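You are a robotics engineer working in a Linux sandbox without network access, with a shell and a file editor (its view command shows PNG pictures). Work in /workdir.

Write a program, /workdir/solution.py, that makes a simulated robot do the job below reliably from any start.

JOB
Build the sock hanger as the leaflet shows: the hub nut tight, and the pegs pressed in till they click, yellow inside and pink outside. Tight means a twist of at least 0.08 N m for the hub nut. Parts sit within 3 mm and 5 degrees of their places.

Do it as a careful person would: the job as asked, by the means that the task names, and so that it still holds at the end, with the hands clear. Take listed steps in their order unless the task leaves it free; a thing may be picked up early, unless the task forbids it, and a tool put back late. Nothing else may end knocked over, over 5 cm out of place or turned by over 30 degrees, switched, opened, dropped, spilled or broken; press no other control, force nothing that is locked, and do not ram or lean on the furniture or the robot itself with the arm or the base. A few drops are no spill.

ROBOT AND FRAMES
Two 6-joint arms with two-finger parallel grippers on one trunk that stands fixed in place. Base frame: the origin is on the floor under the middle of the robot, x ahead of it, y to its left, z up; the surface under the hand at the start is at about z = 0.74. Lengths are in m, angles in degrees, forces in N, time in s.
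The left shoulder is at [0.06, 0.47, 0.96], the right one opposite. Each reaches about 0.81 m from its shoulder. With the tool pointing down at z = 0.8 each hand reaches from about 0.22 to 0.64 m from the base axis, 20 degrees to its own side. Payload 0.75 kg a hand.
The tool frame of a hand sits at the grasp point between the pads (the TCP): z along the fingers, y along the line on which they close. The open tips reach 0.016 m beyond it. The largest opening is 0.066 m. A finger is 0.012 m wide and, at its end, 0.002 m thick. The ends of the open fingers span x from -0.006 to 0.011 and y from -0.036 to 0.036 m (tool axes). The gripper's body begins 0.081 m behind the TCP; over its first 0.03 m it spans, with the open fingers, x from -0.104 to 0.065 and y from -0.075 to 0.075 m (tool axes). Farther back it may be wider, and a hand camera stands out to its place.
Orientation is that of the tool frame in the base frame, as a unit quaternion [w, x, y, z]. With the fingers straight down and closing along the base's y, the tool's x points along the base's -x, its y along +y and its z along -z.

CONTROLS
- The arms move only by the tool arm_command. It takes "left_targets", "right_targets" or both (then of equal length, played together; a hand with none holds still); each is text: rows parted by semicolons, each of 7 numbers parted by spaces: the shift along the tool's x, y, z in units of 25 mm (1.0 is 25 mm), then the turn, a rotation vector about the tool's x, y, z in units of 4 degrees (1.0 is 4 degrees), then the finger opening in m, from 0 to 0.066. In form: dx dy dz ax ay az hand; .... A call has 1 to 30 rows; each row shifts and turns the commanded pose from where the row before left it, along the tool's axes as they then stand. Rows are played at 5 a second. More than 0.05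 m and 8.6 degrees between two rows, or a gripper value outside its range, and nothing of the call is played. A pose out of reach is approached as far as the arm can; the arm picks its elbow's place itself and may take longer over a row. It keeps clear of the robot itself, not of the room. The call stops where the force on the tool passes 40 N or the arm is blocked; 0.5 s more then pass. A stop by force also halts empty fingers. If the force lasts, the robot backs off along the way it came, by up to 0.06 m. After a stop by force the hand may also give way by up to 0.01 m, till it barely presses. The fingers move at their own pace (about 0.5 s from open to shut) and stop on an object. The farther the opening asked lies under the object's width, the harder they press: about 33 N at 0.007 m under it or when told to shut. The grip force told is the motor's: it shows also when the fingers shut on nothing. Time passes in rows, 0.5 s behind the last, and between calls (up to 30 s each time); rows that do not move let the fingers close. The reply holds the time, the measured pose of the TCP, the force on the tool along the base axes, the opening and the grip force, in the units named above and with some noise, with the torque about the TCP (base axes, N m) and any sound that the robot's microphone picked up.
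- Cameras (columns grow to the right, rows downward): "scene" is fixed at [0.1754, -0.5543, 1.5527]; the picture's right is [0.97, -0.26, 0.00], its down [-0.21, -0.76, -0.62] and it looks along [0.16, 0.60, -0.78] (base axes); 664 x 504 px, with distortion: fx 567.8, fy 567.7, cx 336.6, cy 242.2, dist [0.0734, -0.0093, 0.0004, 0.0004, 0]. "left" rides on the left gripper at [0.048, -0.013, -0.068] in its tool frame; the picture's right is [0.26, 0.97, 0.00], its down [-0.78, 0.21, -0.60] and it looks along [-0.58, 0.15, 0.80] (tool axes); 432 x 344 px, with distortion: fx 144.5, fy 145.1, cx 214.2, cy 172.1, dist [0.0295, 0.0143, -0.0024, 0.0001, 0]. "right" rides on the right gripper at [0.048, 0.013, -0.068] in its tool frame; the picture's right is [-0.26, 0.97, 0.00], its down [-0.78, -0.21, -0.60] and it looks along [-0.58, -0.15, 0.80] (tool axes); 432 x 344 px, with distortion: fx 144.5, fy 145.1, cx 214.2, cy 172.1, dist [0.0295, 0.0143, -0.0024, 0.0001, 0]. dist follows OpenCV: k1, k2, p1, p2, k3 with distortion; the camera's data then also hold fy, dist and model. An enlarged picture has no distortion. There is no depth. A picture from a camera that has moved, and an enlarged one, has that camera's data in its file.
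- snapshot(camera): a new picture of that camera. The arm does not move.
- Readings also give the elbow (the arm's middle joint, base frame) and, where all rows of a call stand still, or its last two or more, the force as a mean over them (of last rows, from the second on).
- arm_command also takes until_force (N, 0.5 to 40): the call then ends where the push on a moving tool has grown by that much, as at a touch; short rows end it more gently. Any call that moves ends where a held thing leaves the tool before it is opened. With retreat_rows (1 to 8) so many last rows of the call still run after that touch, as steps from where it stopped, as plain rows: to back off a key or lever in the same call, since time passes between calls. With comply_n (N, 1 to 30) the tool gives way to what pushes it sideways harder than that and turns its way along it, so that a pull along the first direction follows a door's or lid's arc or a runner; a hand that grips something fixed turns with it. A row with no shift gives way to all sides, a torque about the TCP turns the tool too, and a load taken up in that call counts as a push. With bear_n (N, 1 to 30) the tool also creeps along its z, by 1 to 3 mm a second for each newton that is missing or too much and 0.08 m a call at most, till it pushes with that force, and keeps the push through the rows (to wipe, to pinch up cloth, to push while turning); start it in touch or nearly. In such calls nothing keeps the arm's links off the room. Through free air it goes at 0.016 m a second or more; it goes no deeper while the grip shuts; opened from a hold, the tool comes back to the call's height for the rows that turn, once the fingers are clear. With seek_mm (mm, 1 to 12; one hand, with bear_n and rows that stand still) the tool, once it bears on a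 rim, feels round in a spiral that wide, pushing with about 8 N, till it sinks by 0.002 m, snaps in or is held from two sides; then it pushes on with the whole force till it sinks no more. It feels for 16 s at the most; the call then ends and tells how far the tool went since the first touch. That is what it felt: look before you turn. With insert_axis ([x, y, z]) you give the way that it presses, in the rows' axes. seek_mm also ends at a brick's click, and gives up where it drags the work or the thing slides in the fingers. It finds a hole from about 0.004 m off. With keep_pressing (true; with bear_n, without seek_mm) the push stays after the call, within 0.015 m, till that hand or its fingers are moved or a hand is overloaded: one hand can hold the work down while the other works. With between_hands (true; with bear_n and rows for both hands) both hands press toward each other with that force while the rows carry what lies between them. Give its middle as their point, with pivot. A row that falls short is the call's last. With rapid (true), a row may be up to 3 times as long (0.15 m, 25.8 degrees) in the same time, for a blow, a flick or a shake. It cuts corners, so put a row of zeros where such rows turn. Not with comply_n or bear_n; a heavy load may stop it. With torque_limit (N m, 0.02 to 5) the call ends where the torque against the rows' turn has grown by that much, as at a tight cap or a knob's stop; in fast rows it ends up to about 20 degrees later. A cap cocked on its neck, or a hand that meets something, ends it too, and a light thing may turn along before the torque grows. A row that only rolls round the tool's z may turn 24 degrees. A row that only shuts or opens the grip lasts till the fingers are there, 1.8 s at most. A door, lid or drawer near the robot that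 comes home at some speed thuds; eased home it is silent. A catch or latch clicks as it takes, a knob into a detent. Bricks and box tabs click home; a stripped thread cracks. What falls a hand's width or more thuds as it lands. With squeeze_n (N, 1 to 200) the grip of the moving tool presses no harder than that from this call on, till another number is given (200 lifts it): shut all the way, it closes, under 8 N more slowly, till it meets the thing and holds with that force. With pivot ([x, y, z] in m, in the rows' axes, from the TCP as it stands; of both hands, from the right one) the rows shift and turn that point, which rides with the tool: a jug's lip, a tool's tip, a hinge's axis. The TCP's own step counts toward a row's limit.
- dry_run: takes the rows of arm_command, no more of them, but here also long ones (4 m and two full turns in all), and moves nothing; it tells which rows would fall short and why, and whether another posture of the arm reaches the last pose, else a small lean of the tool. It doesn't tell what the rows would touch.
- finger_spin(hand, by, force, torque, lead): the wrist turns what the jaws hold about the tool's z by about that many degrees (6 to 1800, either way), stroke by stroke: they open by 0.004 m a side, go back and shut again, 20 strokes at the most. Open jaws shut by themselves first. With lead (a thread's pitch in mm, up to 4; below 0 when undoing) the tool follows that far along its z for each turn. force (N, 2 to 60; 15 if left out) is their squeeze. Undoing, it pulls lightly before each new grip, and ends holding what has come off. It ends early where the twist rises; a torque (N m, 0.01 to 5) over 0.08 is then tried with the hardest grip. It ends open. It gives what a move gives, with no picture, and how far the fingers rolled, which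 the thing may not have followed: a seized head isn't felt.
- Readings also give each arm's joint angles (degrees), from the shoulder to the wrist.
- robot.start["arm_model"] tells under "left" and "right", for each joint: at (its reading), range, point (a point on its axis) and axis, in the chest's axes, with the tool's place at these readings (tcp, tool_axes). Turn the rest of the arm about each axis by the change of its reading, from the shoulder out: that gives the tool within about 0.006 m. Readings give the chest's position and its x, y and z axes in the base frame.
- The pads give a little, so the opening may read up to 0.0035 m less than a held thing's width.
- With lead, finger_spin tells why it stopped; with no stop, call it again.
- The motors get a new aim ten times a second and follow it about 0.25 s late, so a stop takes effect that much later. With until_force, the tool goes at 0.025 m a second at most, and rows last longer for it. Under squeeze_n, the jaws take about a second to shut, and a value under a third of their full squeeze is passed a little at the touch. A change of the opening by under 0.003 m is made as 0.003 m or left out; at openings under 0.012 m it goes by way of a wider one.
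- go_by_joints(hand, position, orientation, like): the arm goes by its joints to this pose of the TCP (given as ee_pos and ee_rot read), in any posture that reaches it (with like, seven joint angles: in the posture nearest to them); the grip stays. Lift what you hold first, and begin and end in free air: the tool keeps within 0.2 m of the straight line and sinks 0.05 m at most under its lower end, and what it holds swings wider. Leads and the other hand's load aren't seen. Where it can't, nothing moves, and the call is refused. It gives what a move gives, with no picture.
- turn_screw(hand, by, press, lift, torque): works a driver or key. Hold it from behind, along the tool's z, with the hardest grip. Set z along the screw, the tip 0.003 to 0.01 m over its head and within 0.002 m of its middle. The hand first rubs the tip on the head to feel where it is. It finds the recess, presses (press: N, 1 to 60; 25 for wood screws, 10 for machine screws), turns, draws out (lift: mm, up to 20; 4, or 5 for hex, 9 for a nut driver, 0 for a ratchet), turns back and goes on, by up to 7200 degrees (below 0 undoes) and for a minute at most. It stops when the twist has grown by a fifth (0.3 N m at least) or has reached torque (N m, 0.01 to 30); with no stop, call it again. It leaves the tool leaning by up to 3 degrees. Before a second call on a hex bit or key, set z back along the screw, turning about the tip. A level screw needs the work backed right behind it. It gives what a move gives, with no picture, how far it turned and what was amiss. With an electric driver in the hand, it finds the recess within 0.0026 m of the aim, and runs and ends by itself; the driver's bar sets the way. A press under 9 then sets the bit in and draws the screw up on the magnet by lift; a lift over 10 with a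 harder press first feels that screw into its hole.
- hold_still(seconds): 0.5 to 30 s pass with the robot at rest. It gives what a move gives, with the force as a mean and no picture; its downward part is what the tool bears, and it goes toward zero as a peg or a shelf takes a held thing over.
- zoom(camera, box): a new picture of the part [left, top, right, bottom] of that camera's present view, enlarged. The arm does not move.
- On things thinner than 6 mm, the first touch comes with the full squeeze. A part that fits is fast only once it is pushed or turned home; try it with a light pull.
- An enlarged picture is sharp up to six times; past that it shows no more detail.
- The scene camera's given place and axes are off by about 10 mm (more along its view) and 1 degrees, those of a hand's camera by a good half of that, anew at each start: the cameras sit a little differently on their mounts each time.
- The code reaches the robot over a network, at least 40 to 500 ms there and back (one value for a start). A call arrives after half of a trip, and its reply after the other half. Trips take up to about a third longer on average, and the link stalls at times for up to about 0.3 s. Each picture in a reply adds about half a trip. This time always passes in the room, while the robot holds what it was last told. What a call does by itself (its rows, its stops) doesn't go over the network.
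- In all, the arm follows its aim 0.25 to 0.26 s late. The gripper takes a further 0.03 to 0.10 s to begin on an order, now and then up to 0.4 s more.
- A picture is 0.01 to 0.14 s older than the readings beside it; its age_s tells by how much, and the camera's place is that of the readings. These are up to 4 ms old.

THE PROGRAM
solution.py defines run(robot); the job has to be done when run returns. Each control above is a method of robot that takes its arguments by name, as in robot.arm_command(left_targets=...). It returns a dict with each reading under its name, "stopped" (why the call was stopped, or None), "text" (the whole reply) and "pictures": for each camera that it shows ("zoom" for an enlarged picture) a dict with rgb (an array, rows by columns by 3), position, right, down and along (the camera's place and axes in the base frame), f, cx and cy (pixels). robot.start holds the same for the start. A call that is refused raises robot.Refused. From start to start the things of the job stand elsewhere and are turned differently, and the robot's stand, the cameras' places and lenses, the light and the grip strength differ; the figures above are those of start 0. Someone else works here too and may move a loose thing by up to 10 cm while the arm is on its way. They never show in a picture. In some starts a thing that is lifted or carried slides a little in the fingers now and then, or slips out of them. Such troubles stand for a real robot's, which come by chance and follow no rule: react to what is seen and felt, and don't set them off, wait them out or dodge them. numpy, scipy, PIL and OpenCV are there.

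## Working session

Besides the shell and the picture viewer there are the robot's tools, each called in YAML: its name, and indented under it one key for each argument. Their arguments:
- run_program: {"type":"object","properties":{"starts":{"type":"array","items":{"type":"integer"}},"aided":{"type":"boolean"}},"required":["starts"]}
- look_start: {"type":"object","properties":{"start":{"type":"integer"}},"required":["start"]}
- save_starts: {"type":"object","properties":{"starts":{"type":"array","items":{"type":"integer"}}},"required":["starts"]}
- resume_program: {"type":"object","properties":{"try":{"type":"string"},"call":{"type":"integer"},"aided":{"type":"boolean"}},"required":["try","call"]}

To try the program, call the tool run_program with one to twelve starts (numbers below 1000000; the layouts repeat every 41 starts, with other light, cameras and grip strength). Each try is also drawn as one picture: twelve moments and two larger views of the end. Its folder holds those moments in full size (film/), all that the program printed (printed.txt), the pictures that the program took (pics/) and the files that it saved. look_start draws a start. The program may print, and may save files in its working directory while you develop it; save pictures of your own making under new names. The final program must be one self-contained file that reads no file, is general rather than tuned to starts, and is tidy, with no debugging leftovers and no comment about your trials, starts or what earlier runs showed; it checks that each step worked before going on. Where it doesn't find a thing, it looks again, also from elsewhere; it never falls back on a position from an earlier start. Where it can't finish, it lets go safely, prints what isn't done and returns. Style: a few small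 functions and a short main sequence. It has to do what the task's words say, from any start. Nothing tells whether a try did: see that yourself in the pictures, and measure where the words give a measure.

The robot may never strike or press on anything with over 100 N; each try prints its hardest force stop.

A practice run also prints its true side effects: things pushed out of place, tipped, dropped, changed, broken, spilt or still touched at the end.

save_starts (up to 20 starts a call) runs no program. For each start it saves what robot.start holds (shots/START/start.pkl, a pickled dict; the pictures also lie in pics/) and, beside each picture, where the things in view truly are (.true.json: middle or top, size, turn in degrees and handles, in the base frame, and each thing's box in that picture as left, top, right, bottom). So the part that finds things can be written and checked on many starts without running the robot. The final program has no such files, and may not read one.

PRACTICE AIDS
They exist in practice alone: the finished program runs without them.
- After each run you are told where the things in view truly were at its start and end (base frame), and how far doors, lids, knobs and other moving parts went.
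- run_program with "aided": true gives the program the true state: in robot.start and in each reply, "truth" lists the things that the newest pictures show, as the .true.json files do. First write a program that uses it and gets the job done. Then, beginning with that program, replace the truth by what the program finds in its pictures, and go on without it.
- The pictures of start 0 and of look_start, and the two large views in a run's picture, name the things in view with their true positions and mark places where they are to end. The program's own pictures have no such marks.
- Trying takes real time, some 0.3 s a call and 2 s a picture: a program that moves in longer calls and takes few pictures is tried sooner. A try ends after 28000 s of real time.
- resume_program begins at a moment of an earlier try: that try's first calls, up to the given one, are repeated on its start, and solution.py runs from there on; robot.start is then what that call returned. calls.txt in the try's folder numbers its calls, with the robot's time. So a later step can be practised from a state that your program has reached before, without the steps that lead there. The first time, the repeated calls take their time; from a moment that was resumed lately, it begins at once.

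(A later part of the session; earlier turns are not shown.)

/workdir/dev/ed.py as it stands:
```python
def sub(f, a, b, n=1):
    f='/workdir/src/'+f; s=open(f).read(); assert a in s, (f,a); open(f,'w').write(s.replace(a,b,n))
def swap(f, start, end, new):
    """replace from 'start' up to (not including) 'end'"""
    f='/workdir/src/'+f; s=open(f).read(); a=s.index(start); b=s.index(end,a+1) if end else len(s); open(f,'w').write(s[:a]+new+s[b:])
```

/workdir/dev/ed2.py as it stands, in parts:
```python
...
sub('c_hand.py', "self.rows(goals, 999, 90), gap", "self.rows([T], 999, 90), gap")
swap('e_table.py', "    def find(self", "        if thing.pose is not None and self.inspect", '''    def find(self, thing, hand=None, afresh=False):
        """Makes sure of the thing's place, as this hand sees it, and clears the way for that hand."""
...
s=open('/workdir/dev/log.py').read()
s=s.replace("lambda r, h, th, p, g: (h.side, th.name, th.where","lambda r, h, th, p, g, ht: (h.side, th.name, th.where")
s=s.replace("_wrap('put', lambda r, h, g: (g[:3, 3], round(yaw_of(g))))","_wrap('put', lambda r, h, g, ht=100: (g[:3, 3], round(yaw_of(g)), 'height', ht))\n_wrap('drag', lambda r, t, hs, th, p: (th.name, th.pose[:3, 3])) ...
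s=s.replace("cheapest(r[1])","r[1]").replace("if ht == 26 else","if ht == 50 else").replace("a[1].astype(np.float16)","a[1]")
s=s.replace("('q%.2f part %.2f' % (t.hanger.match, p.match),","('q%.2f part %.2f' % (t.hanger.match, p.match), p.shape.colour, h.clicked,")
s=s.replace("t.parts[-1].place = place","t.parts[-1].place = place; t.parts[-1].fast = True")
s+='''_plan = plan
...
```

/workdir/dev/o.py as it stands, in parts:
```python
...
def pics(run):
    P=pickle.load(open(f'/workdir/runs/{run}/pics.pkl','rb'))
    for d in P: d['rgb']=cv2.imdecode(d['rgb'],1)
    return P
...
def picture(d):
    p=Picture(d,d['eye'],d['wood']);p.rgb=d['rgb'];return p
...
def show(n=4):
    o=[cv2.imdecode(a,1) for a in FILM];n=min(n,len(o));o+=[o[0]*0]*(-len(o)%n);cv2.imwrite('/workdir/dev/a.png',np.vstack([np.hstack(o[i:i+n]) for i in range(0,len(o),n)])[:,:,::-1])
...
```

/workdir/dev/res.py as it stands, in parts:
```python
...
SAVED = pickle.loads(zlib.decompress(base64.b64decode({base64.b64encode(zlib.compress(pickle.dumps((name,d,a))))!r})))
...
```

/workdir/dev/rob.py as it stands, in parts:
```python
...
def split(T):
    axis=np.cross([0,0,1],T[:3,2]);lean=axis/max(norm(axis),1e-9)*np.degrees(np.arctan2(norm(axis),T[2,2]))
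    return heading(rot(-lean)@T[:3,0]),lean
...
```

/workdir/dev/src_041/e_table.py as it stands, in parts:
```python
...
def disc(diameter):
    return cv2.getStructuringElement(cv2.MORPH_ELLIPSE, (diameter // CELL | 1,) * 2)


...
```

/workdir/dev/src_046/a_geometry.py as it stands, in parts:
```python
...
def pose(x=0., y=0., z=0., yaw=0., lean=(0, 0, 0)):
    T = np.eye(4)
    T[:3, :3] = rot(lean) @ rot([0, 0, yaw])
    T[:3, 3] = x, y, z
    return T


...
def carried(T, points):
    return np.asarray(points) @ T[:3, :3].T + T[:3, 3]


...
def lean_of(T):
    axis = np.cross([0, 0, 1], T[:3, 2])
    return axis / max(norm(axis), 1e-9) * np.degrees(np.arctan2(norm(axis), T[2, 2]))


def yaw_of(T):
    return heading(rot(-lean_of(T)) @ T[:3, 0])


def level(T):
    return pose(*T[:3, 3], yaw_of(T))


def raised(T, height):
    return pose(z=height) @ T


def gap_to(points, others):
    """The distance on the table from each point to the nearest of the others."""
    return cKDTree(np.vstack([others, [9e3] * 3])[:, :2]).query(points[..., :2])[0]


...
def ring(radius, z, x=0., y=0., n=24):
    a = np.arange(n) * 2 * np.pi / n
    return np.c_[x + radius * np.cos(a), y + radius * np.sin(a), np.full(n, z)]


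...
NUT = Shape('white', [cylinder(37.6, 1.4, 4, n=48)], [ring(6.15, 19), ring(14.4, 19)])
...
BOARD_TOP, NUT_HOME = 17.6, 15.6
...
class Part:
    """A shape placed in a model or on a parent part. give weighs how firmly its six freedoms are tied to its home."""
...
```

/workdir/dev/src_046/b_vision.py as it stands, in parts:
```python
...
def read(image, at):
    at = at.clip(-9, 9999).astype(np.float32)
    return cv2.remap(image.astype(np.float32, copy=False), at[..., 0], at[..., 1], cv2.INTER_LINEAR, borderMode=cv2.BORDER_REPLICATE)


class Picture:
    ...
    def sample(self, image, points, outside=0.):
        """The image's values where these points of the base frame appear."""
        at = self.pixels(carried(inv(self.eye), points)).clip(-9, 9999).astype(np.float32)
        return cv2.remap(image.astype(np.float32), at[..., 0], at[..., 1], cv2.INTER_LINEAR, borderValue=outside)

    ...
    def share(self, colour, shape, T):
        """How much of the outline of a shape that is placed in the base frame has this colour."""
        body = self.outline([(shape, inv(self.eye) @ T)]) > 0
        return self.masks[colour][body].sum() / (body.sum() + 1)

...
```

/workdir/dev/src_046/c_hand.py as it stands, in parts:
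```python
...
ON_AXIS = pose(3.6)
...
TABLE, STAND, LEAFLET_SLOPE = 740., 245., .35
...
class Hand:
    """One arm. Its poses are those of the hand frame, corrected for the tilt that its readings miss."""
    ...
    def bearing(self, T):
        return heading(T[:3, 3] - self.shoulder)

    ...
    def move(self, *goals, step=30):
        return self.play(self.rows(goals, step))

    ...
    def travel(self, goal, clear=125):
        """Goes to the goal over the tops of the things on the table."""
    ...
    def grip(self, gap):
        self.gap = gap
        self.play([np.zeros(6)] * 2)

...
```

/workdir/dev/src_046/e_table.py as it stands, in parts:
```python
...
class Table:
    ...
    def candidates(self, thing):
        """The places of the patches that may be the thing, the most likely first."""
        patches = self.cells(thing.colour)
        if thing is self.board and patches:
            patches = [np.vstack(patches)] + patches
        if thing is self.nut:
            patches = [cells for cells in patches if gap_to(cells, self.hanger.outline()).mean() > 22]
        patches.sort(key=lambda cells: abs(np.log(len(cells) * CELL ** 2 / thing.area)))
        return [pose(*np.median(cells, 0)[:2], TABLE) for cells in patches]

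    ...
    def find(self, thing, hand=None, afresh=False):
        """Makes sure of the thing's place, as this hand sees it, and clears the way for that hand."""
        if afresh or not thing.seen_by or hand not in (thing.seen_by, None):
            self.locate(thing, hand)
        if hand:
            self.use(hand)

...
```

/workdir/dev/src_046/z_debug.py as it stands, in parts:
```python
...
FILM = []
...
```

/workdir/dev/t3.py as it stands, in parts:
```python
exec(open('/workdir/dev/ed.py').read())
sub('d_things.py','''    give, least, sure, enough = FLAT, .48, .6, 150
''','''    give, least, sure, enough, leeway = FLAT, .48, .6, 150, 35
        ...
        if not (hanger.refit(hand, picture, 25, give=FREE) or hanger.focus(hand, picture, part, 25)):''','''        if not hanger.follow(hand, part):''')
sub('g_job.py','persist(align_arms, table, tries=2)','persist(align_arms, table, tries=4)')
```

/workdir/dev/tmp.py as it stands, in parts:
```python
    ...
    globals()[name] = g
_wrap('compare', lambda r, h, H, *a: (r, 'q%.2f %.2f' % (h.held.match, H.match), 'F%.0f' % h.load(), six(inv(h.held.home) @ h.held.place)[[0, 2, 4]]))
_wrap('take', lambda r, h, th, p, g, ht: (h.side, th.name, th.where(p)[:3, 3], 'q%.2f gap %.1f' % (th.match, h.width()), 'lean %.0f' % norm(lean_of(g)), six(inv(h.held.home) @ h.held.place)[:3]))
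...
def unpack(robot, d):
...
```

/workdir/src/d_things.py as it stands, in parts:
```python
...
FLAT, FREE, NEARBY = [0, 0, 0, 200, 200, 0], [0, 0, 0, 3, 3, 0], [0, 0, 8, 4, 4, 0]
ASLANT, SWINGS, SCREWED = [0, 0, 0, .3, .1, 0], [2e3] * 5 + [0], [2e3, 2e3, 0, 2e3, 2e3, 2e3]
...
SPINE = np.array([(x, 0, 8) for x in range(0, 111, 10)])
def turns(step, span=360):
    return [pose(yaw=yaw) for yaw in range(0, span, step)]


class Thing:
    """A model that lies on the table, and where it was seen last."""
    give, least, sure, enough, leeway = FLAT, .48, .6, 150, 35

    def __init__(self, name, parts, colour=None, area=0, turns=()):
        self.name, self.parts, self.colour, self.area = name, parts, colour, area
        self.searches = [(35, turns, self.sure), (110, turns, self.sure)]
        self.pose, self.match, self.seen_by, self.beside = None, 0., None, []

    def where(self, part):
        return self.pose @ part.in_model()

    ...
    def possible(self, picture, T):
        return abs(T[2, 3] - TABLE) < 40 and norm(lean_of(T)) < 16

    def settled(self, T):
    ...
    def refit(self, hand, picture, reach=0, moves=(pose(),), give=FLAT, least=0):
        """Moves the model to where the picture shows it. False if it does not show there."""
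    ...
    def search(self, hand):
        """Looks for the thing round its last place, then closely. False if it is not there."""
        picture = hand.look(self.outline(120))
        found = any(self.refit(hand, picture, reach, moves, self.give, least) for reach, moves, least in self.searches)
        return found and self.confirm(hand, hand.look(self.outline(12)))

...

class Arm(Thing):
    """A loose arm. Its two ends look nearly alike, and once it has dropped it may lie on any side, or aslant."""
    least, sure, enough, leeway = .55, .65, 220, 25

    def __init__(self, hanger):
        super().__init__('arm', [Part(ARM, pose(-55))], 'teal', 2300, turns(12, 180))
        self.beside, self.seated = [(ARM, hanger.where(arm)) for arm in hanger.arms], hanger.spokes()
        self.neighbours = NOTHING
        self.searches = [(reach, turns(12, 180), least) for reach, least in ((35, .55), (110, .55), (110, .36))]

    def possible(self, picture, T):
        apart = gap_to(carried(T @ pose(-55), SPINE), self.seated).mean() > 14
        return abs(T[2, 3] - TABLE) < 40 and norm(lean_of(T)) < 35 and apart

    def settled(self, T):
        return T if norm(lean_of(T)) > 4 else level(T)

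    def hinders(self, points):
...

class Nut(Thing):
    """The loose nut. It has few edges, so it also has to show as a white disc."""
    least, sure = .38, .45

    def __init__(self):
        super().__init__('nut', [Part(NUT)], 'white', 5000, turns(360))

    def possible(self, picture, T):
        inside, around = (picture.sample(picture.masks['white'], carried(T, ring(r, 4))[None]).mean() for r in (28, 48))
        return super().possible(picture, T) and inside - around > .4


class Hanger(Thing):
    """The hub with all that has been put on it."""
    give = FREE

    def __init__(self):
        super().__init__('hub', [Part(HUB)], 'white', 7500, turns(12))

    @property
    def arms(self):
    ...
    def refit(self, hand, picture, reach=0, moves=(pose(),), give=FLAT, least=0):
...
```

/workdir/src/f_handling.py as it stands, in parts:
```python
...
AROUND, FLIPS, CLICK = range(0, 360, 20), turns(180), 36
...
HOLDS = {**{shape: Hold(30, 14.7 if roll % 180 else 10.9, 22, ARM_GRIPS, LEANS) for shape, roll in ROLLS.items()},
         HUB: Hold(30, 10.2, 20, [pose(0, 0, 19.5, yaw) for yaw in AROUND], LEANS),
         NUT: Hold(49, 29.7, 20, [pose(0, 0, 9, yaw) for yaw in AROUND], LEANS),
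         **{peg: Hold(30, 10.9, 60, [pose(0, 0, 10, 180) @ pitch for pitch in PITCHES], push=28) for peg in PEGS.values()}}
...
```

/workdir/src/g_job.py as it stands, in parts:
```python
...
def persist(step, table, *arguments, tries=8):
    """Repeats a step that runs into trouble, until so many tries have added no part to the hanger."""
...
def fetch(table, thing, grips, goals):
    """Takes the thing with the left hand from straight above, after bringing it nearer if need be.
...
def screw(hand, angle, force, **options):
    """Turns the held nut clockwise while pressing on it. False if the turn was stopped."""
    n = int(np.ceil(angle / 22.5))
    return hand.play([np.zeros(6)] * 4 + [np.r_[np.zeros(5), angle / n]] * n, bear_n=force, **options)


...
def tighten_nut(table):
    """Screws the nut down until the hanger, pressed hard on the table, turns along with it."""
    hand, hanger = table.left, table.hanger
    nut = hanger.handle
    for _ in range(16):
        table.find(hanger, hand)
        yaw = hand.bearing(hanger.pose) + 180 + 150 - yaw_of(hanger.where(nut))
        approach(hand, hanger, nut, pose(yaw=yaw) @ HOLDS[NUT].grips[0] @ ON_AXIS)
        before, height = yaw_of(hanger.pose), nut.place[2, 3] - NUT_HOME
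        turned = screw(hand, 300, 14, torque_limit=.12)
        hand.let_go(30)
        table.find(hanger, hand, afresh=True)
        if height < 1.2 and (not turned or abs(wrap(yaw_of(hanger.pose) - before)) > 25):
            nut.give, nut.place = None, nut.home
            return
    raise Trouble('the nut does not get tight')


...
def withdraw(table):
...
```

```bash
cd /workdir; grep -n -B8 -A6 'thud' runs/04[68]*/log.txt | cut -c1-220; grep -c thud runs/*/log.txt | grep -v ':0'
```

```text
runs/046_start7/log.txt-213-  hover f391 t1766 right peg board q0.90 lean 14 stretch 514 off [ 0.6  0.3 -0.5]
runs/046_start7/log.txt-214-  take f391 t1772 right peg board [ 522.3 -189.2  758.9] q0.90 gap 10.8 lean 14 [0.  0.6 1.1]
runs/046_start7/log.txt-215-  compare f395 t1785 [-10.   -2.2  65.8] q0.68 0.94 F2 [ 0.3 -0.5  0.1]
runs/046_start7/log.txt-216-  compare f397 t1790 [ 0.8 -1.9 22.8] q0.93 0.90 F2 [-0.5  0.5 -0. ]
runs/046_start7/log.txt-217-  compare f400 t1794 [-1.   0.   8.4] q0.88 0.65 F4 [-0.5  0.4 -0. ]
runs/046_start7/log.txt-218-  compare f403 t1798 [-4.9  0.2 12.3] q0.89 0.53 F10 [-0.5  0.4  0. ]
runs/046_start7/log.txt-219-the hanger is not where it was; trying again
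runs/046_start7/log.txt-220-== set_peg call 1272 t1814
runs/046_start7/log.txt:221:   >> 1818.8 ['heard: thud']
runs/046_start7/log.txt-222- inspect hub f408 t1826 [342.4   8.6] True q0.86 right [330.1   5.3 741.4] -35 [10.2  8.7  8.3  8.3 13.2  4.5]
runs/046_start7/log.txt-223-  compare f413 t1837 [-4.3  1.4 63.4] q0.63 0.92 F1 [ 0.  -1.1 -0. ]
runs/046_start7/log.txt-224-  compare f415 t1842 [-1.2 -1.9 20.6] q0.83 0.87 F2 [ 0.8 -2.7 -0.4]
runs/046_start7/log.txt-225-  compare f418 t1847 [-1.   0.3  8.7] q0.84 0.68 F3 [-0.4 -0.9  0.6]
runs/046_start7/log.txt-226-  compare f422 t1850 [-0.8 -0.3  6.5] q0.85 0.54 F7 [-0.5 -0.9  0.7]
runs/046_start7/log.txt-227-   >> 1854.2 ['heard: snap']
runs/035_start24/log.txt:2
runs/035_start27/log.txt:3
runs/035_start33/log.txt:1
runs/035_start38/log.txt:1
runs/044_start29/log.txt:1
runs/046_start7/log.txt:1
```

```bash
cd /workdir; cat dev/o.py dev/t4.py dev/w.py dev/ed.py; python dev/w.py 050_start14:26-29 36 37 44 45
```

```text
import glob,json,pickle,time,sys
for f in sorted(glob.glob('/workdir/src/[a-y]_*.py')): exec(open(f).read())
from PIL import Image
np.set_printoptions(precision=1, suppress=True, linewidth=220)
def loadpic(f):
    d=json.load(open(f.replace('.png','.json')));d['rgb']=np.array(Image.open(f).convert('RGB'))
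    eye=frame(np.c_[d['right'],d['down'],d['along']],1000*np.array(d['position']));return d,eye
def pics(run):
    P=pickle.load(open(f'/workdir/runs/{run}/pics.pkl','rb'))
    for d in P: d['rgb']=cv2.imdecode(d['rgb'],1)
    return P
class Fake:
    def __init__(s,d): s.d=d;s.held=None;s.wood=d['wood']
    def at(s): return s.d['at']
    def width(s): return s.d['gap']
    def straighten(s,T): print('  lean',lean_of(T));return level(T)
    blockers=Hand.blockers
def picture(d):
    p=Picture(d,d['eye'],d['wood']);p.rgb=d['rgb'];return p
run=None
exec(open('/workdir/src/z_debug.py').read().split('_pinit')[0])
def show(n=4):
    o=[cv2.imdecode(a,1) for a in FILM];n=min(n,len(o));o+=[o[0]*0]*(-len(o)%n);cv2.imwrite('/workdir/dev/a.png',np.vstack([np.hstack(o[i:i+n]) for i in range(0,len(o),n)])[:,:,::-1])
_fit=fit
def fit(picture, parts, guesses, blockers=(), *a, **kw):
    T, q = _fit(picture, parts, guesses, blockers, *a, **kw)
    draw(picture, [(p.shape, T @ p.in_model(), (255, 0, 0)) for p in parts] + [(m, P, (0, 0, 255)) for m, P in blockers], 'q%.2f' % q)
    return T, q
exec(open('/workdir/dev/o.py').read())
src=open('dev/log.py').read(); exec(src[src.index('def _shapes'):src.index("for _n in")])
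class R: start=pickle.load(open('shots/4/start.pkl','rb'))
def state(run,call): return unpack(R,[s for s in pickle.load(open(f'runs/{run}/states.pkl','rb')) if s[1]==call][0][2])
if __name__=='__main__':
  P=pics('048_start31')
  for call,f0 in ((197,56),(265,92),(326,126),(452,198),(564,259)):
    t=state('048_start31',call); t0=time.time()
    ds=[d for d in P if d['frame']==f0][-1:]+[d for d in P if d['frame']==f0+1][:1]
    arm=Arm(t.hanger); arm.pose=pose(570,409,740)
    it=iter(ds)
    class H(Fake):
        def look(s,pts): s.d=next(it); return picture(s.d)
    h=H(ds[0]); n=len(FILM); r=arm.search(h); FILM[n:]=FILM[-1:]
    print(r,'%.2f'%arm.match,ROLLS[arm.parts[0].shape],arm.pose[:3,3],yaw_of(arm.pose),lean_of(arm.pose),len(arm.neighbours),'%.1f s'%(time.time()-t0))
  P=pics('048_start54')
  for fr in (434,438):
    d=[d for d in P if d['frame']==fr][0]; t=state('048_start54',1633); H=t.hanger; h=Fake(d); p=picture(d)
    arm=min(H.arms,key=lambda a:norm(carried(H.where(a),[110,0,0])[:2]-d['at'][:2,3]))
    T0=H.pose
    print(H.refit(h,p,20,give=FREE),H.match); H.pose=T0
    print(H.focus(h,p,arm,20),H.match,six(inv(T0)@H.pose), d['at'][:3,3])
  show(5)
import cv2,numpy as np,sys
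o=[]
for a in sys.argv[1:]:
    if ':' in a: run,a=a.split(':')
    for k in range(int(a.split('-')[0]),int(a.split('-')[-1])+1):
        im=cv2.imread(f'runs/{run}/f{k//20:02d}.jpg');k%=20;o.append(im[344*(k//4):344*(k//4+1),432*(k%4):432*(k%4+1)])
n=min(4,len(o));o+=[o[0]*0]*(-len(o)%n)
cv2.imwrite('dev/a.png',np.vstack([np.hstack(o[i:i+n]) for i in range(0,len(o),n)]))
def sub(f, a, b, n=1):
    f='/workdir/src/'+f; s=open(f).read(); assert a in s, (f,a); open(f,'w').write(s.replace(a,b,n))
def swap(f, start, end, new):
    """replace from 'start' up to (not including) 'end'"""
    f='/workdir/src/'+f; s=open(f).read(); a=s.index(start); b=s.index(end,a+1) if end else len(s); open(f,'w').write(s[:a]+new+s[b:])
```

View /workdir/dev/a.png

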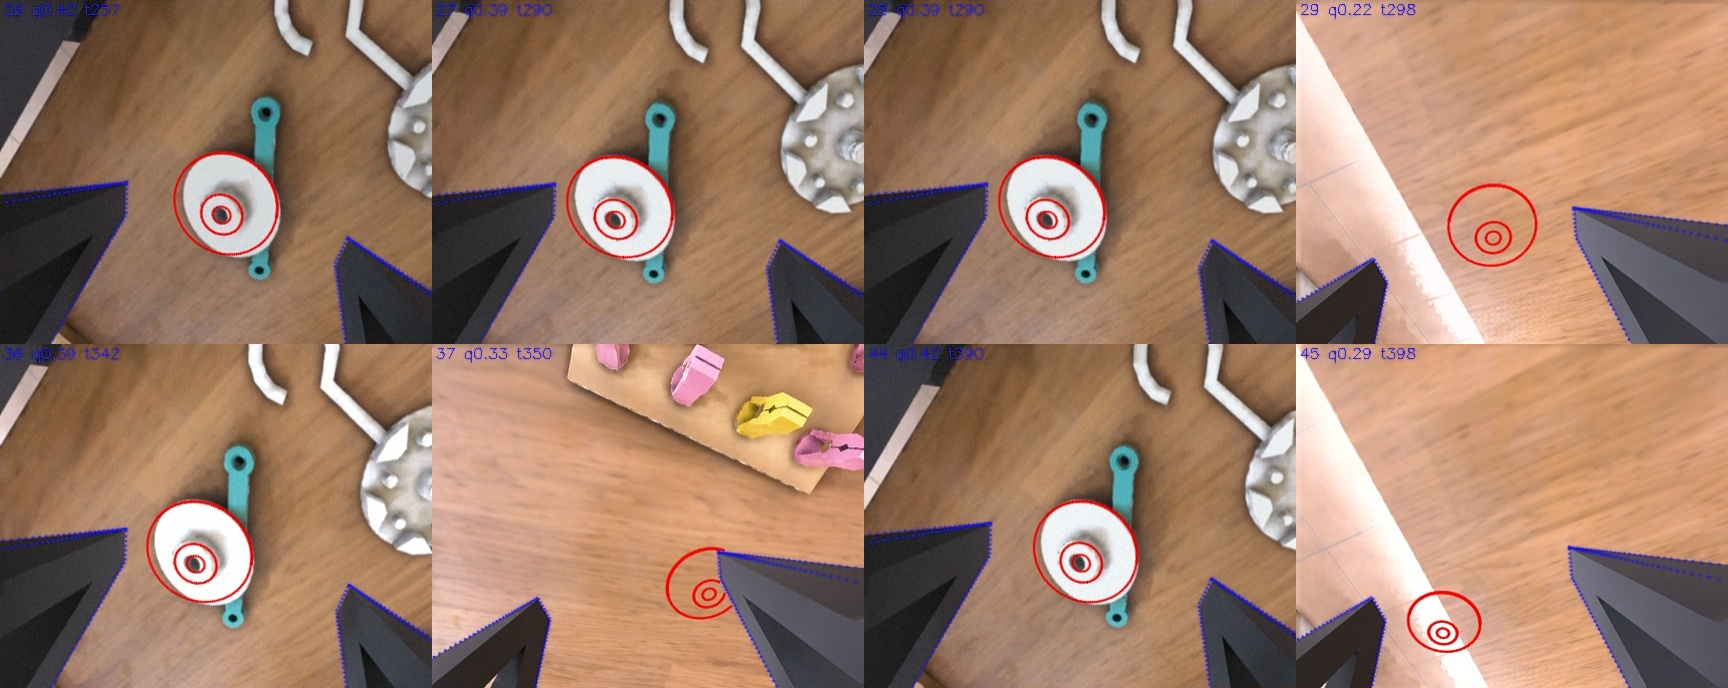

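```bash
cd /workdir; cp -r src dev/src_050; python - <<'EOF'
exec(open('/workdir/dev/ed.py').read())
sub('d_things.py','''class Arm(Thing):
    """A loose arm. Its two ends look nearly alike, and once it has dropped it may lie on any side, or aslant."""''','''class Loose(Thing):
    """A single part, which may lie aslant on another thing once it has dropped."""
    steepest = 35

    def settled(self, T):
        return T if norm(lean_of(T)) > 4 else level(T)


class Arm(Loose):
    """A loose arm. Its two ends look nearly alike, and it may lie on any side."""''')
sub('d_things.py','''    give, least, sure, enough, leeway = FLAT, .48, .6, 150, 35
''','''    give, least, sure, enough, leeway, steepest = FLAT, .48, .6, 150, 35, 16
''')
sub('d_things.py','''        return abs(T[2, 3] - TABLE) < 40 and norm(lean_of(T)) < 16
''','''        return abs(T[2, 3] - TABLE) < 40 and norm(lean_of(T)) < self.steepest
''')
sub('d_things.py','''        apart = gap_to(carried(T @ pose(-55), SPINE), self.seated).mean() > 14
        return abs(T[2, 3] - TABLE) < 40 and norm(lean_of(T)) < 35 and apart

    def settled(self, T):
        return T if norm(lean_of(T)) > 4 else level(T)
''','''        return super().possible(picture, T) and gap_to(carried(T @ pose(-55), SPINE), self.seated).mean() > 14
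''')
swap('d_things.py','class Nut(Thing):','class Hanger(Thing):','''class Nut(Loose):
    """The loose nut. It has few edges, so it also has to show as a white disc."""
    least, sure, tilts = .38, .45, [pose()] + [pose(lean=lean) for lean in ring(18, 0, n=6)]

    def __init__(self):
        super().__init__('nut', [Part(NUT)], 'white', 5000, turns(360))
        self.searches.append((110, self.tilts, .3))

    def possible(self, picture, T):
        inside, around = (picture.sample(picture.masks['white'], carried(T, ring(r, 4))[None]).mean() for r in (28, 48))
        return super().possible(picture, T) and inside > max(.7, around + .4)

    def confirm(self, hand, picture):
        self.pose = level(self.pose)
        return self.refit(hand, picture, least=.7) or self.refit(hand, picture, 10, self.tilts, ASLANT, self.sure)


''')
sub('e_table.py','''        if thing is self.nut:
''','''        if thing is self.nut and not self.hanger.arms:
''')
sub('g_job.py','screw(hand, 300, 14, torque_limit=.12)','screw(hand, 300, 17, torque_limit=.14)')
EOF
cat > dev/t5.py <<'EOF'
exec(open('/workdir/dev/t4.py').read().split("if __name__")[0])
import re
rows=[]
for run in sorted(glob.glob('runs/04[68]*'))+['runs/050_start14']:
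    L=[l for l in open(run+'/log.txt') if l.startswith(' inspect nut')]
    if not L: continue
    P=pics(run[5:])
    for l in L[:14]:
        fr=int(re.search(r' f(\d+)',l).group(1)); d=[d for d in P if d['frame']<fr][-1]
        v=[float(x) for x in re.findall(r'-?\d+\.?\d*',l[l.index('['):])]
        ok='True' in l
        nut=Nut(); nut.pose=pose(*v[3:6]) if ok else pose(*v[:2],740)
        class H(Fake):
            def look(s,pts): return picture(s.d)
        h=H(d); n=len(FILM); r=nut.confirm(h,picture(d)) if ok else nut.search(h); FILM[n:]=FILM[-1:] if (not ok and r) or (ok and not r) else []
        ins=[picture(d).sample(picture(d).masks['white'], carried(nut.pose, ring(r_, 4))[None]).mean() for r_ in (28,48)]
        print(run[5:],fr,ok,'->',r,'%.2f'%nut.match,nut.pose[:3,3],lean_of(nut.pose),'%.2f %.2f'%tuple(ins))
show()
EOF
python dev/t5.py
```

```text
046_start12 15 True -> True 0.78 [ 636.2 -263.8  741.9] [0. 0. 0.] 1.00 0.00
046_start12 214 True -> True 0.74 [ 635.7 -264.4  742.2] [0. 0. 0.] 1.00 0.00
046_start12 218 True -> True 0.80 [ 247.7 -115.2  738.5] [0. 0. 0.] 1.00 0.00
046_start12 222 True -> True 0.78 [446.2 222.4 740.2] [0. 0. 0.] 1.00 0.00
046_start14 12 True -> True 0.81 [ 515.8 -426.   741.6] [0. 0. 0.] 1.00 0.00
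046_start14 188 True -> True 0.81 [ 516.5 -424.8  741.8] [0. 0. 0.] 1.00 0.00
046_start14 192 True -> True 0.82 [243.7 -34.3 736.8] [0. 0. 0.] 1.00 0.00
046_start15 14 True -> True 0.75 [492.5   8.2 740.7] [0. 0. 0.] 1.00 0.00
046_start15 196 True -> True 0.76 [341.5  51.  742.4] [0. 0. 0.] 1.00 0.00
046_start17 14 True -> True 0.77 [ 555.2 -175.4  741. ] [0. 0. 0.] 1.00 0.00
046_start17 216 True -> True 0.72 [287.2  23.8 741.7] [0. 0. 0.] 1.00 0.00
046_start20 16 True -> True 0.76 [ 667.8 -159.   741.1] [0. 0. 0.] 1.00 0.00
046_start20 223 True -> True 0.78 [ 668.  -158.6  740.7] [0. 0. 0.] 1.00 0.00
046_start20 227 True -> True 0.78 [369.7  68.2 740.9] [0. 0. 0.] 1.00 0.00
046_start22 12 True -> True 0.75 [625.7 135.1 741.8] [0. 0. 0.] 1.00 0.00
046_start22 198 True -> True 0.74 [625.4 135.3 741.8] [0. 0. 0.] 1.00 0.00
046_start22 202 True -> True 0.76 [476.  171.2 740.2] [0. 0. 0.] 1.00 0.00
046_start25 17 False -> False 0.17 [265. 620. 740.] [0. 0. 0.] 0.20 0.21
046_start25 19 True -> True 0.75 [379.9 202.  741.9] [0. 0. 0.] 1.00 0.00
046_start25 228 True -> True 0.77 [380.9 202.  742. ] [0. 0. 0.] 1.00 0.00
046_start29 21 True -> True 0.73 [ 607.5 -464.1  742.1] [0. 0. 0.] 1.00 0.00
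046_start29 357 True -> True 0.73 [ 607.7 -464.7  742.3] [0. 0. 0.] 1.00 0.00
046_start29 361 True -> True 0.76 [338.8  41.6 741.3] [0. 0. 0.] 1.00 0.00
046_start3 14 True -> True 0.80 [273.6 -48.2 743.1] [0. 0. 0.] 1.00 0.00
046_start3 194 True -> True 0.77 [273.6 -47.5 743.8] [0. 0. 0.] 1.00 0.00
046_start3 196 True -> True 0.80 [276.5 -36.9 744.3] [0. 0. 0.] 1.00 0.00
046_start4 21 True -> True 0.74 [ 617.7 -209.2  737.5] [0. 0. 0.] 1.00 0.00
046_start7 14 True -> True 0.76 [543.4 133.7 738. ] [0. 0. 0.] 1.00 0.00
046_start7 219 True -> True 0.73 [408.7  99.  740.4] [0. 0. 0.] 1.00 0.00
046_start8 15 True -> True 0.85 [280.6 -60.2 740.4] [0. 0. 0.] 1.00 0.00
046_start8 184 True -> True 0.79 [284.9 -50.8 737.3] [0. 0. 0.] 1.00 0.00
046_start8 188 True -> True 0.76 [428.7 284.9 741.9] [0. 0. 0.] 1.00 0.00
048_start23 15 True -> True 0.74 [ 584.6 -152.   740.9] [0. 0. 0.] 1.00 0.00
048_start23 200 True -> True 0.76 [ 583.  -152.2  740.7] [0. 0. 0.] 1.00 0.00
048_start23 204 True -> True 0.76 [348.   59.1 739.8] [0. 0. 0.] 1.00 0.00
048_start28 16 True -> True 0.76 [521.2 -87.3 737.1] [0. 0. 0.] 1.00 0.00
048_start28 196 True -> True 0.80 [244.9 -35.6 737.7] [0. 0. 0.] 1.00 0.00
048_start31 11 True -> True 0.76 [ 666.9 -232.4  741.1] [0. 0. 0.] 1.00 0.00
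048_start35 14 True -> True 0.76 [ 435.8 -104.6  739.2] [0. 0. 0.] 1.00 0.00
048_start35 213 True -> True 0.72 [279.5  13.8 744.6] [0. 0. 0.] 1.00 0.00
048_start36 14 True -> True 0.79 [ 586.9 -133.   741.3] [0. 0. 0.] 1.00 0.00
048_start36 173 True -> True 0.78 [266.9 -42.2 739.8] [0. 0. 0.] 1.00 0.00
048_start39 14 True -> True 0.78 [ 544.4 -139.7  743.1] [0. 0. 0.] 1.00 0.00
048_start39 208 True -> True 0.80 [ 544.3 -139.6  742.9] [0. 0. 0.] 1.00 0.00
048_start39 215 True -> True 0.76 [ 545.7 -144.   743.4] [0. 0. 0.] 1.00 0.00
048_start39 219 True -> True 0.86 [279.9  10.9 738.2] [0. 0. 0.] 1.00 0.00
048_start42 15 True -> True 0.72 [ 559.2 -327.2  740.3] [0. 0. 0.] 1.00 0.00
048_start42 184 True -> True 0.87 [231.9 -46.2 746.8] [0. 0. 0.] 1.00 0.00
048_start45 17 True -> True 0.79 [ 615.6 -210.1  740.3] [0. 0. 0.] 1.00 0.00
048_start45 202 True -> True 0.71 [327.5 -44.7 738.1] [0. 0. 0.] 1.00 0.00
048_start45 206 True -> True 0.74 [411.8 259.9 740.1] [0. 0. 0.] 1.00 0.00
048_start54 12 True -> True 0.74 [503.2 -12.4 747.4] [0. 0. 0.] 1.00 0.00
048_start54 192 True -> True 0.73 [504.2 -13.7 747. ] [0. 0. 0.] 1.00 0.00
048_start54 196 True -> True 0.76 [372.   61.1 742.5] [0. 0. 0.] 1.00 0.00
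048_start57 18 True -> True 0.76 [310.5  12.7 739.2] [0. 0. 0.] 1.00 0.00
048_start60 15 True -> True 0.78 [ 568.8 -259.5  741.3] [0. 0. 0.] 1.00 0.00
048_start60 201 True -> True 0.75 [ 567.6 -259.2  740.5] [0. 0. 0.] 1.00 0.00
048_start60 205 True -> True 0.73 [353.6  65.2 740.5] [0. 0. 0.] 1.00 0.00
048_start67 14 True -> True 0.78 [579.6 -67.5 736.4] [0. 0. 0.] 1.00 0.00
048_start67 185 True -> True 0.78 [257.3  60.5 739.2] [0. 0. 0.] 1.00 0.00
050_start14 17 True -> True 0.78 [ 516.8 -423.3  741.8] [0. 0. 0.] 1.00 0.00
050_start14 27 False -> True 0.86 [304.3  31.3 750. ] [ 10.7 -11.2   0. ] 1.00 0.04
050_start14 29 False -> True 0.81 [303.7  31.6 751.1] [ 11.6 -12.    0. ] 1.00 0.02
050_start14 31 False -> False 0.19 [ 605. -560.  740.] [0. 0. 0.] 0.00 0.00
050_start14 33 False -> False 0.47 [ 710. -400.  740.] [0. 0. 0.] 0.00 0.00
050_start14 35 False -> False 0.35 [ 580. -490.  740.] [0. 0. 0.] 0.00 0.00
050_start14 37 False -> True 0.81 [304.4  31.3 750.1] [ 10.5 -11.5   0. ] 1.00 0.03
050_start14 39 False -> False 0.18 [ 477.5 -300.   740. ] [0. 0. 0.] 0.00 0.00
050_start14 41 False -> False 0.31 [ 485. -445.  740.] [0. 0. 0.] 0.00 0.00
050_start14 43 False -> False 0.27 [ 570. -535.  740.] [0. 0. 0.] 0.00 0.00
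050_start14 45 False -> True 0.81 [304.1  31.8 751.3] [ 11.9 -11.6   0. ] 1.00 0.04
050_start14 47 False -> False 0.24 [ 565.  -562.5  740. ] [0. 0. 0.] 0.00 0.00
050_start14 49 False -> False 0.23 [ 470. -180.  740.] [0. 0. 0.] 0.00 0.00
050_start14 51 False -> False 0.24 [305. 590. 740.] [0. 0. 0.] 0.62 0.58
```

```bash
cd /workdir; python - <<'EOF'
exec(open('/workdir/dev/ed.py').read())
sub('d_things.py',"inside > max(.7, around + .4)","inside - around > .4 and picture.share('teal', NUT, T) < .15")
sub('d_things.py',"least=.7) or self.refit","least=.68) or self.refit")
EOF
cat > dev/e22.py <<'EOF'

def run(robot):
    name, d, a = SAVED; table = unpack(robot, d); hanger = table.hanger; hand = table.left
    try:
        def grab(table):
            table.find(hanger, hand); table.find(table.nut); table.patches = []
            grips = [grip @ ON_AXIS for grip in HOLDS[NUT].grips]
            fetch(table, table.nut, grips, [(0, hanger.pose @ pose(0, 0, NUT_HOME, yaw)) for yaw in AROUND])
        for r, a, z in DROPS:
            persist(grab, table, tries=3)
            home = hand.origin
            goal = pose(*(hanger.pose @ pose(yaw=a) @ pose(r))[:2, 3], TABLE + z, hand.bearing(hanger.pose) + 180 - yaw_of(inv(hand.held.home))) @ inv(hand.held.home)
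            hand.travel(goal); hand.grip(60); hand.held = None; hand.move(raised(goal, 60))
            print('DROPPED', r, a, z, 't%.0f' % Hand.reply['clock']); table.nut.pose = pose(*home[:2, 3], TABLE); table.nut.seen_by = hanger.seen_by = None
        persist(start_nut, table); persist(tighten_nut, table)
    except Trouble as trouble: print(f'Not finished: {trouble}.')
    withdraw(table)
DROPS = [(95, 30, 60), (55, 0, 60), (28, 90, 60), (12, 200, 55), (130, 100, 60), (0, 0, 50), (40, 250, 70)]
EOF
grep -n '== start_nut' runs/048_start57/log.txt; python dev/res.py 048_start57 $(grep '== start_nut' runs/048_start57/log.txt | head -1 | awk '{print $4}') dev/e22.py
```

```text
80:== start_nut call 474 t635
048_start57 start_nut 474
```

resume_program:
  try: "048_start57"
  call: 474
  aided: true

```text
start 57: the program ran to its end; ended at 1388 s after 487 calls; force stops 0; side effects: none; picture: runs/051_start57/film.png
truly, at the start (base frame, m): hanger hub middle [0.494, 0.154, 0.755], turned -13.0 degrees; hanger arm middle [0.23, 0.358, 0.748], turned -106.0 degrees; hanger arm middle [0.309, 0.311, 0.748], turned -85.0 degrees; hanger arm middle [0.432, 0.396, 0.748], turned 10.0 degrees; hanger arm middle [0.513, 0.315, 0.748], turned -26.0 degrees; hanger arm middle [0.6, 0.45, 0.748], turned -16.0 degrees; hanger arm middle [0.321, 0.147, 0.748], turned -113.0 degrees; yellow hanger peg middle [0.4, -0.175, 0.783], turned 28.0 degrees; pink hanger peg middle [0.443, -0.256, 0.783], turned 28.0 degrees; yellow hanger peg middle [0.312, -0.222, 0.783], turned 28.0 degrees; pink hanger peg middle [0.355, -0.303, 0.783], turned 28.0 degrees; yellow hanger peg middle [0.333, -0.263, 0.783], turned 28.0 degrees; pink hanger peg middle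 [0.334, -0.158, 0.783], turned 28.0 degrees; yellow hanger peg middle [0.378, -0.239, 0.783], turned 28.0 degrees; pink hanger peg middle [0.399, -0.28, 0.783], turned 28.0 degrees; yellow hanger peg middle [0.29, -0.181, 0.783], turned 28.0 degrees
truly, at the end (base frame, m): hanger hub middle [0.473, 0.124, 0.755], turned 138.0 degrees; hanger arm middle [0.438, 0.209, 0.748], turned 145.0 degrees; hanger arm middle [0.579, 0.192, 0.748], turned 26.0 degrees; hanger arm middle [0.427, 0.129, 0.748], turned -157.0 degrees; hanger arm middle [0.493, 0.077, 0.748], turned -95.0 degrees; hanger arm middle [0.515, 0.241, 0.748], turned 85.0 degrees; hanger arm middle [0.569, 0.108, 0.748], turned -36.0 degrees; yellow hanger peg middle [0.4, -0.175, 0.783], turned 28.0 degrees; yellow hanger peg middle [0.312, -0.222, 0.783], turned 28.0 degrees; pink hanger peg middle [0.355, -0.303, 0.783], turned 28.0 degrees; yellow hanger peg middle [0.333, -0.263, 0.783], turned 28.0 degrees; pink hanger peg middle [0.334, -0.158, 0.783], turned 28.0 degrees; yellow hanger peg middle [0.378, -0.239, 0.783], turned 28.0 degrees; pink hanger peg middle [0.399, -0.28, 0.783], turned 28.0 degrees; yellow hanger peg middle [0.29, -0.181, 0.783], turned 28.0 degrees; pink hanger peg middle [0.422, -0.215, 0.783], turned 28.0 degrees
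DROPPED 95 30 60 t670
DROPPED 55 0 60 t782
DROPPED 28 90 60 t855
DROPPED 12 200 55 t890
DROPPED 130 100 60 t934
DROPPED 0 0 50 t976
DROPPED 40 250 70 t1019
cpu 90 frames 139 pictures 112
```

```bash
cd /workdir; cut -c1-200 runs/051_start57/log.txt; python dev/w.py 051_start57:$(grep ' inspect nut' runs/051_start57/log.txt | grep True | sed 's/.* f\([0-9]*\) .*/\1/' | awk '{printf "%d ", $1-1}')
```

```text
 inspect hub f3 t641 [460.2 197.5] True q0.81 left [460.3 198.  739.2] -99 [ 1.8 -0.5  0.2 -2.4 -0.4 -0.5]
 inspect nut f5 t647 [310.5  12.7] True q0.79 left [310.2  11.8 739.2] -2 
   follow left nut f6 True q0.96 [-2.6 -2.  -0.2  1. ]
  hover f7 t658 left nut q0.90 lean 0 stretch 526 off [0.3 0.3 1.1]
  take f7 t664 left nut [307.6  10.3 738.8] q0.90 gap 29.1 lean 0 [ 0.5 -0.1 -0.9]
DROPPED 95 30 60 t670
 inspect hub f10 t678 [460.3 198. ] True q0.74 left [460.3 197.1 739. ] -39 [  0.3   1.8  -0.2 -12.   -0.4  -2.2]
 inspect nut f13 t682 [307.6  10.3] False q0.10 
 inspect nut f21 t720 [550. 165.] True q0.80 left [512.2 109.9 751.3] 0 
   plan None calls 0 cpu 0.0 [512.2 109.9] (25, 999)
   follow left nut f22 True q0.80 [-3.4 -0.9 -2.9 -2.6]
  hover f23 t733 left nut q0.80 lean 23 stretch 538 off [ 0.1 -3.   1.2]
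  take f23 t739 left nut [509.7 108.2 747.9] q0.80 gap 29.2 lean 23 [ 1.1  1.8 -1.9]
  set_down f23 t746 [ 0.2 -2.3 -0.1 -0.5 -0.2  0.2] F8
  put f23 t753 [295.   20.  751.3] 20 height 48
 inspect nut f25 t758 [295.  20.] True q0.84 left [298.8  22.6 738.5] 23 
   follow left nut f26 True q0.97 [-2.8 -2.   0.4  2.7]
  hover f27 t769 left nut q0.90 lean 0 stretch 515 off [-0.5  0.2 -0.5]
  take f27 t776 left nut [296.7  19.9 738.7] q0.90 gap 29.9 lean 0 [0.4 0.6 0.6]
DROPPED 55 0 60 t782
 inspect hub f30 t790 [460.3 197.1] True q0.77 left [460.6 198.  739.5] -98 [ 1.2 -0.5 -0.3 -3.8 -1.1 -1.6]
 inspect nut f33 t794 [296.7  19.9] False q0.07 
 inspect nut f38 t832 [560. 220.] True q0.83 left [506.3 159.6 755.1] 0 
   follow left nut f39 True q0.97 [-1.6 -2.2 -0.   0.2]
  hover f40 t843 left nut q0.90 lean 0 stretch 545 off [-0.3 -0.3  0.8]
  take f40 t851 left nut [504.6 157.4 754.7] q0.90 gap 29.2 lean 0 [-0.6 -0.4 -0.4]
DROPPED 28 90 60 t855
 inspect hub f43 t862 [460.6 198. ] True q0.73 left [460.7 198.  739.5] -98 [ 1.3 -0.7 -0.4 -3.8 -1.2 -1.6]
 inspect nut f45 t867 [504.6 157.4] True q0.83 left [500.1 180.  755.6] -4 
   follow left nut f46 True q0.92 [-0.3 -2.6  0.  -1.3]
  hover f47 t878 left nut q0.91 lean 0 stretch 529 off [-0.8 -0.2  0.5]
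  take f47 t886 left nut [499.8 177.4 755.3] q0.91 gap 29.9 lean 0 [-0.4 -0.   0.6]
DROPPED 12 200 55 t890
 inspect hub f50 t897 [460.7 198. ] True q0.68 left [460.1 198.2 739.3] -98 [ 1.6 -0.6 -0.3 -3.6 -1.1 -1.5]
 inspect nut f56 t906 [499.8 177.4] True q0.71 left [466.  209.1 767.4] 1 
   follow left nut f57 True q0.78 [-2.7  0.5 -1.6 -0.3]
  hover f58 t920 left nut q0.67 lean 0 stretch 472 off [ 2.1  0.  -0.8]
  take f58 t927 left nut [463.9 208.3 765.3] q0.67 gap 29.9 lean 0 [ 0.1  0.9 -0. ]
DROPPED 130 100 60 t934
 inspect hub f61 t942 [460.1 198.2] True q0.80 left [459.7 198.2 739.1] -98 [ 1.4 -0.4 -0.1 -3.5 -1.  -1.5]
 inspect nut f68 t951 [463.9 208.3] True q0.81 left [587.  205.2 749.3] -5 
   follow left nut f69 True q0.97 [-1.  -1.5 -1.6 -0.6]
  hover f70 t964 left nut q0.94 lean 0 stretch 570 off [ 2.4 -0.  -2.1]
  take f70 t970 left nut [586.2 203.3 747.7] q0.94 gap 29.9 lean 0 [-0.   1.1  1.1]
DROPPED 0 0 50 t976
 inspect hub f73 t983 [459.7 198.2] True q0.72 left [459.8 198.1 739.2] -98 [ 1.2 -0.6 -0.2 -3.7 -1.2 -1.6]
 inspect nut f81 t993 [586.2 203.3] True q0.68 left [482.9 200.9 764.8] 1 
   follow left nut f82 True q0.74 [-0.8 -0.4 -2.3 -1.9]
  hover f83 t1007 left nut q0.70 lean 0 stretch 531 off [-2.   0.8  1.1]
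  take f83 t1013 left nut [482.2 199.7 762.6] q0.70 gap 29.2 lean 0 [1.1 0.7 0.3]
DROPPED 40 250 70 t1019
== start_nut call 769 t1019
 inspect hub f86 t1026 [459.8 198.1] True q0.68 left [459.6 197.8 739.1] -98 [ 1.1 -0.4 -0.2 -3.5 -1.4 -1.6]
 inspect nut f92 t1035 [482.2 199.7] True q0.91 left [430.9 222.6 762.1] -4 
   follow left nut f93 True q0.89 [-2.2 -4.4 -0.3 -0.9]
  hover f94 t1047 left nut q0.87 lean 0 stretch 392 off [ 1.2 -0.9  0.6]
  take f94 t1054 left nut [428.9 218.6 761. ] q0.87 gap 29.9 lean 0 [-2.  -0.2 -1.2]
   follow left hub f95 True q0.85 [-1.3 -2.3  0.3 -0.2]
  compare f97 t1060 [ 5.5  2.  68.6] q0.80 0.83 F1 [-1.7 -1.   0.8]
  compare f99 t1064 [ 4.7 -2.4 29.3] q0.81 0.90 F1 [-1.7 -0.9  0.9]
  compare f101 t1069 [-0.2  0.3 10.4] q0.84 0.89 F4 [-1.9 -1.2  1. ]
  screw f101 t1072 True 150 roll -150 z 775.3 7.000000000000001
 inspect hub f104 t1090 [459.5 195.9] True q0.84 left [465.8 196.  739.5] -100 [ 5.2 -0.1  6.1 -3.7  4.7  0.9]
  leave f104 t1090 q0.84 part 0.83 white False [-0.   0.  10.3 -0.  -0.  -0. ]
== tighten_nut call 824 t1090
   follow left hub f105 True q0.82 [-0.8 -3.  -0.3 -0.6]
  hover f106 t1107 left hub q0.84 lean 0 stretch 494 off [ 1.1 -0.9  0.4]
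  screw f106 t1114 True 300 roll -150 z 771.3 4.0
 inspect hub f109 t1132 [464.7 193. ] True q0.84 left [470.  191.6 739.1] -102 [11.  -0.3 13.3 -5.5  9.8  1. ]
   follow left hub f110 True q0.83 [-0.5 -2.5  1.  -0.7]
  hover f111 t1149 left hub q0.79 lean 0 stretch 495 off [-0.5 -0.2  1.2]
  screw f111 t1157 True 300 roll -150 z 770.1 4.0
 inspect hub f114 t1175 [469.  188.5] True q0.84 left [475.5 187.8 739.8] -104 [13.5 -1.5 13.9 -7.8 13.3  1.1]
   follow left hub f115 True q0.82 [-0.6 -3.  -0.1 -0.7]
  hover f116 t1192 left hub q0.80 lean 0 stretch 503 off [ 1.1 -1.3  1.1]
  screw f116 t1200 True 300 roll -150 z 769.6 4.0
 inspect hub f119 t1218 [474.4 184.9] True q0.87 left [480.4 184.  739.3] -106 [13.8 -2.4 13.9 -9.9 13.5  1.4]
   follow left hub f120 True q0.82 [-0.3 -3.9  0.9 -0.8]
  hover f121 t1235 left hub q0.80 lean 0 stretch 512 off [0.3 0.9 0.8]
  screw f121 t1242 True 300 roll -150 z 767.7 11.0
 inspect hub f124 t1262 [479.2 180.1] True q0.87 left [487.4 179.7 739.6] -107 [ 13.6  -5.2  13.8 -13.   13.4   1.6]
   follow left hub f125 True q0.82 [ 0.1 -4.3  1.1 -0.5]
  hover f126 t1279 left hub q0.83 lean 0 stretch 520 off [ 0.9 -1.1  0.2]
  screw f126 t1286 True 300 roll -150 z 765.9 7.000000000000001
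 inspect hub f129 t1305 [486.2 175.6] True q0.86 left [494.3 173.6 739.6] -109 [ 13.5  -7.2  13.9 -13.9  13.3   1.9]
   follow left hub f130 True q0.83 [ 0.3 -4.9  1.4 -0.8]
  hover f131 t1322 left hub q0.83 lean 0 stretch 529 off [-0.3 -0.9  0.1]
  screw f131 t1329 True 300 roll -150 z 763.2 12.0
 inspect hub f134 t1347 [493.4 169. ] True q0.86 left [499.7 168.2 740.3] -112 [ 13.7  -7.6  14.  -13.9  13.7   3.5]
   follow left hub f135 True q0.84 [-0.1 -4.1  0.1 -0.6]
  hover f136 t1365 left hub q0.83 lean 0 stretch 536 off [ 0.1  1.7 -0.8]
   >> 1370.6 ['stopped in row 16 (left hand): the torque grew by the amount asked; the commanded pose is now the measured one']
  screw f136 t1371 False 300 roll -79 z 760.2 -14.000000000000002
 inspect hub f139 t1384 [498.4 164.6] True q0.84 left [507.7 161.2 739.6] -130 [5.5 5.2 8.2 4.1 6.5 6.9]
cpu 90 frames 139 pictures 112
```

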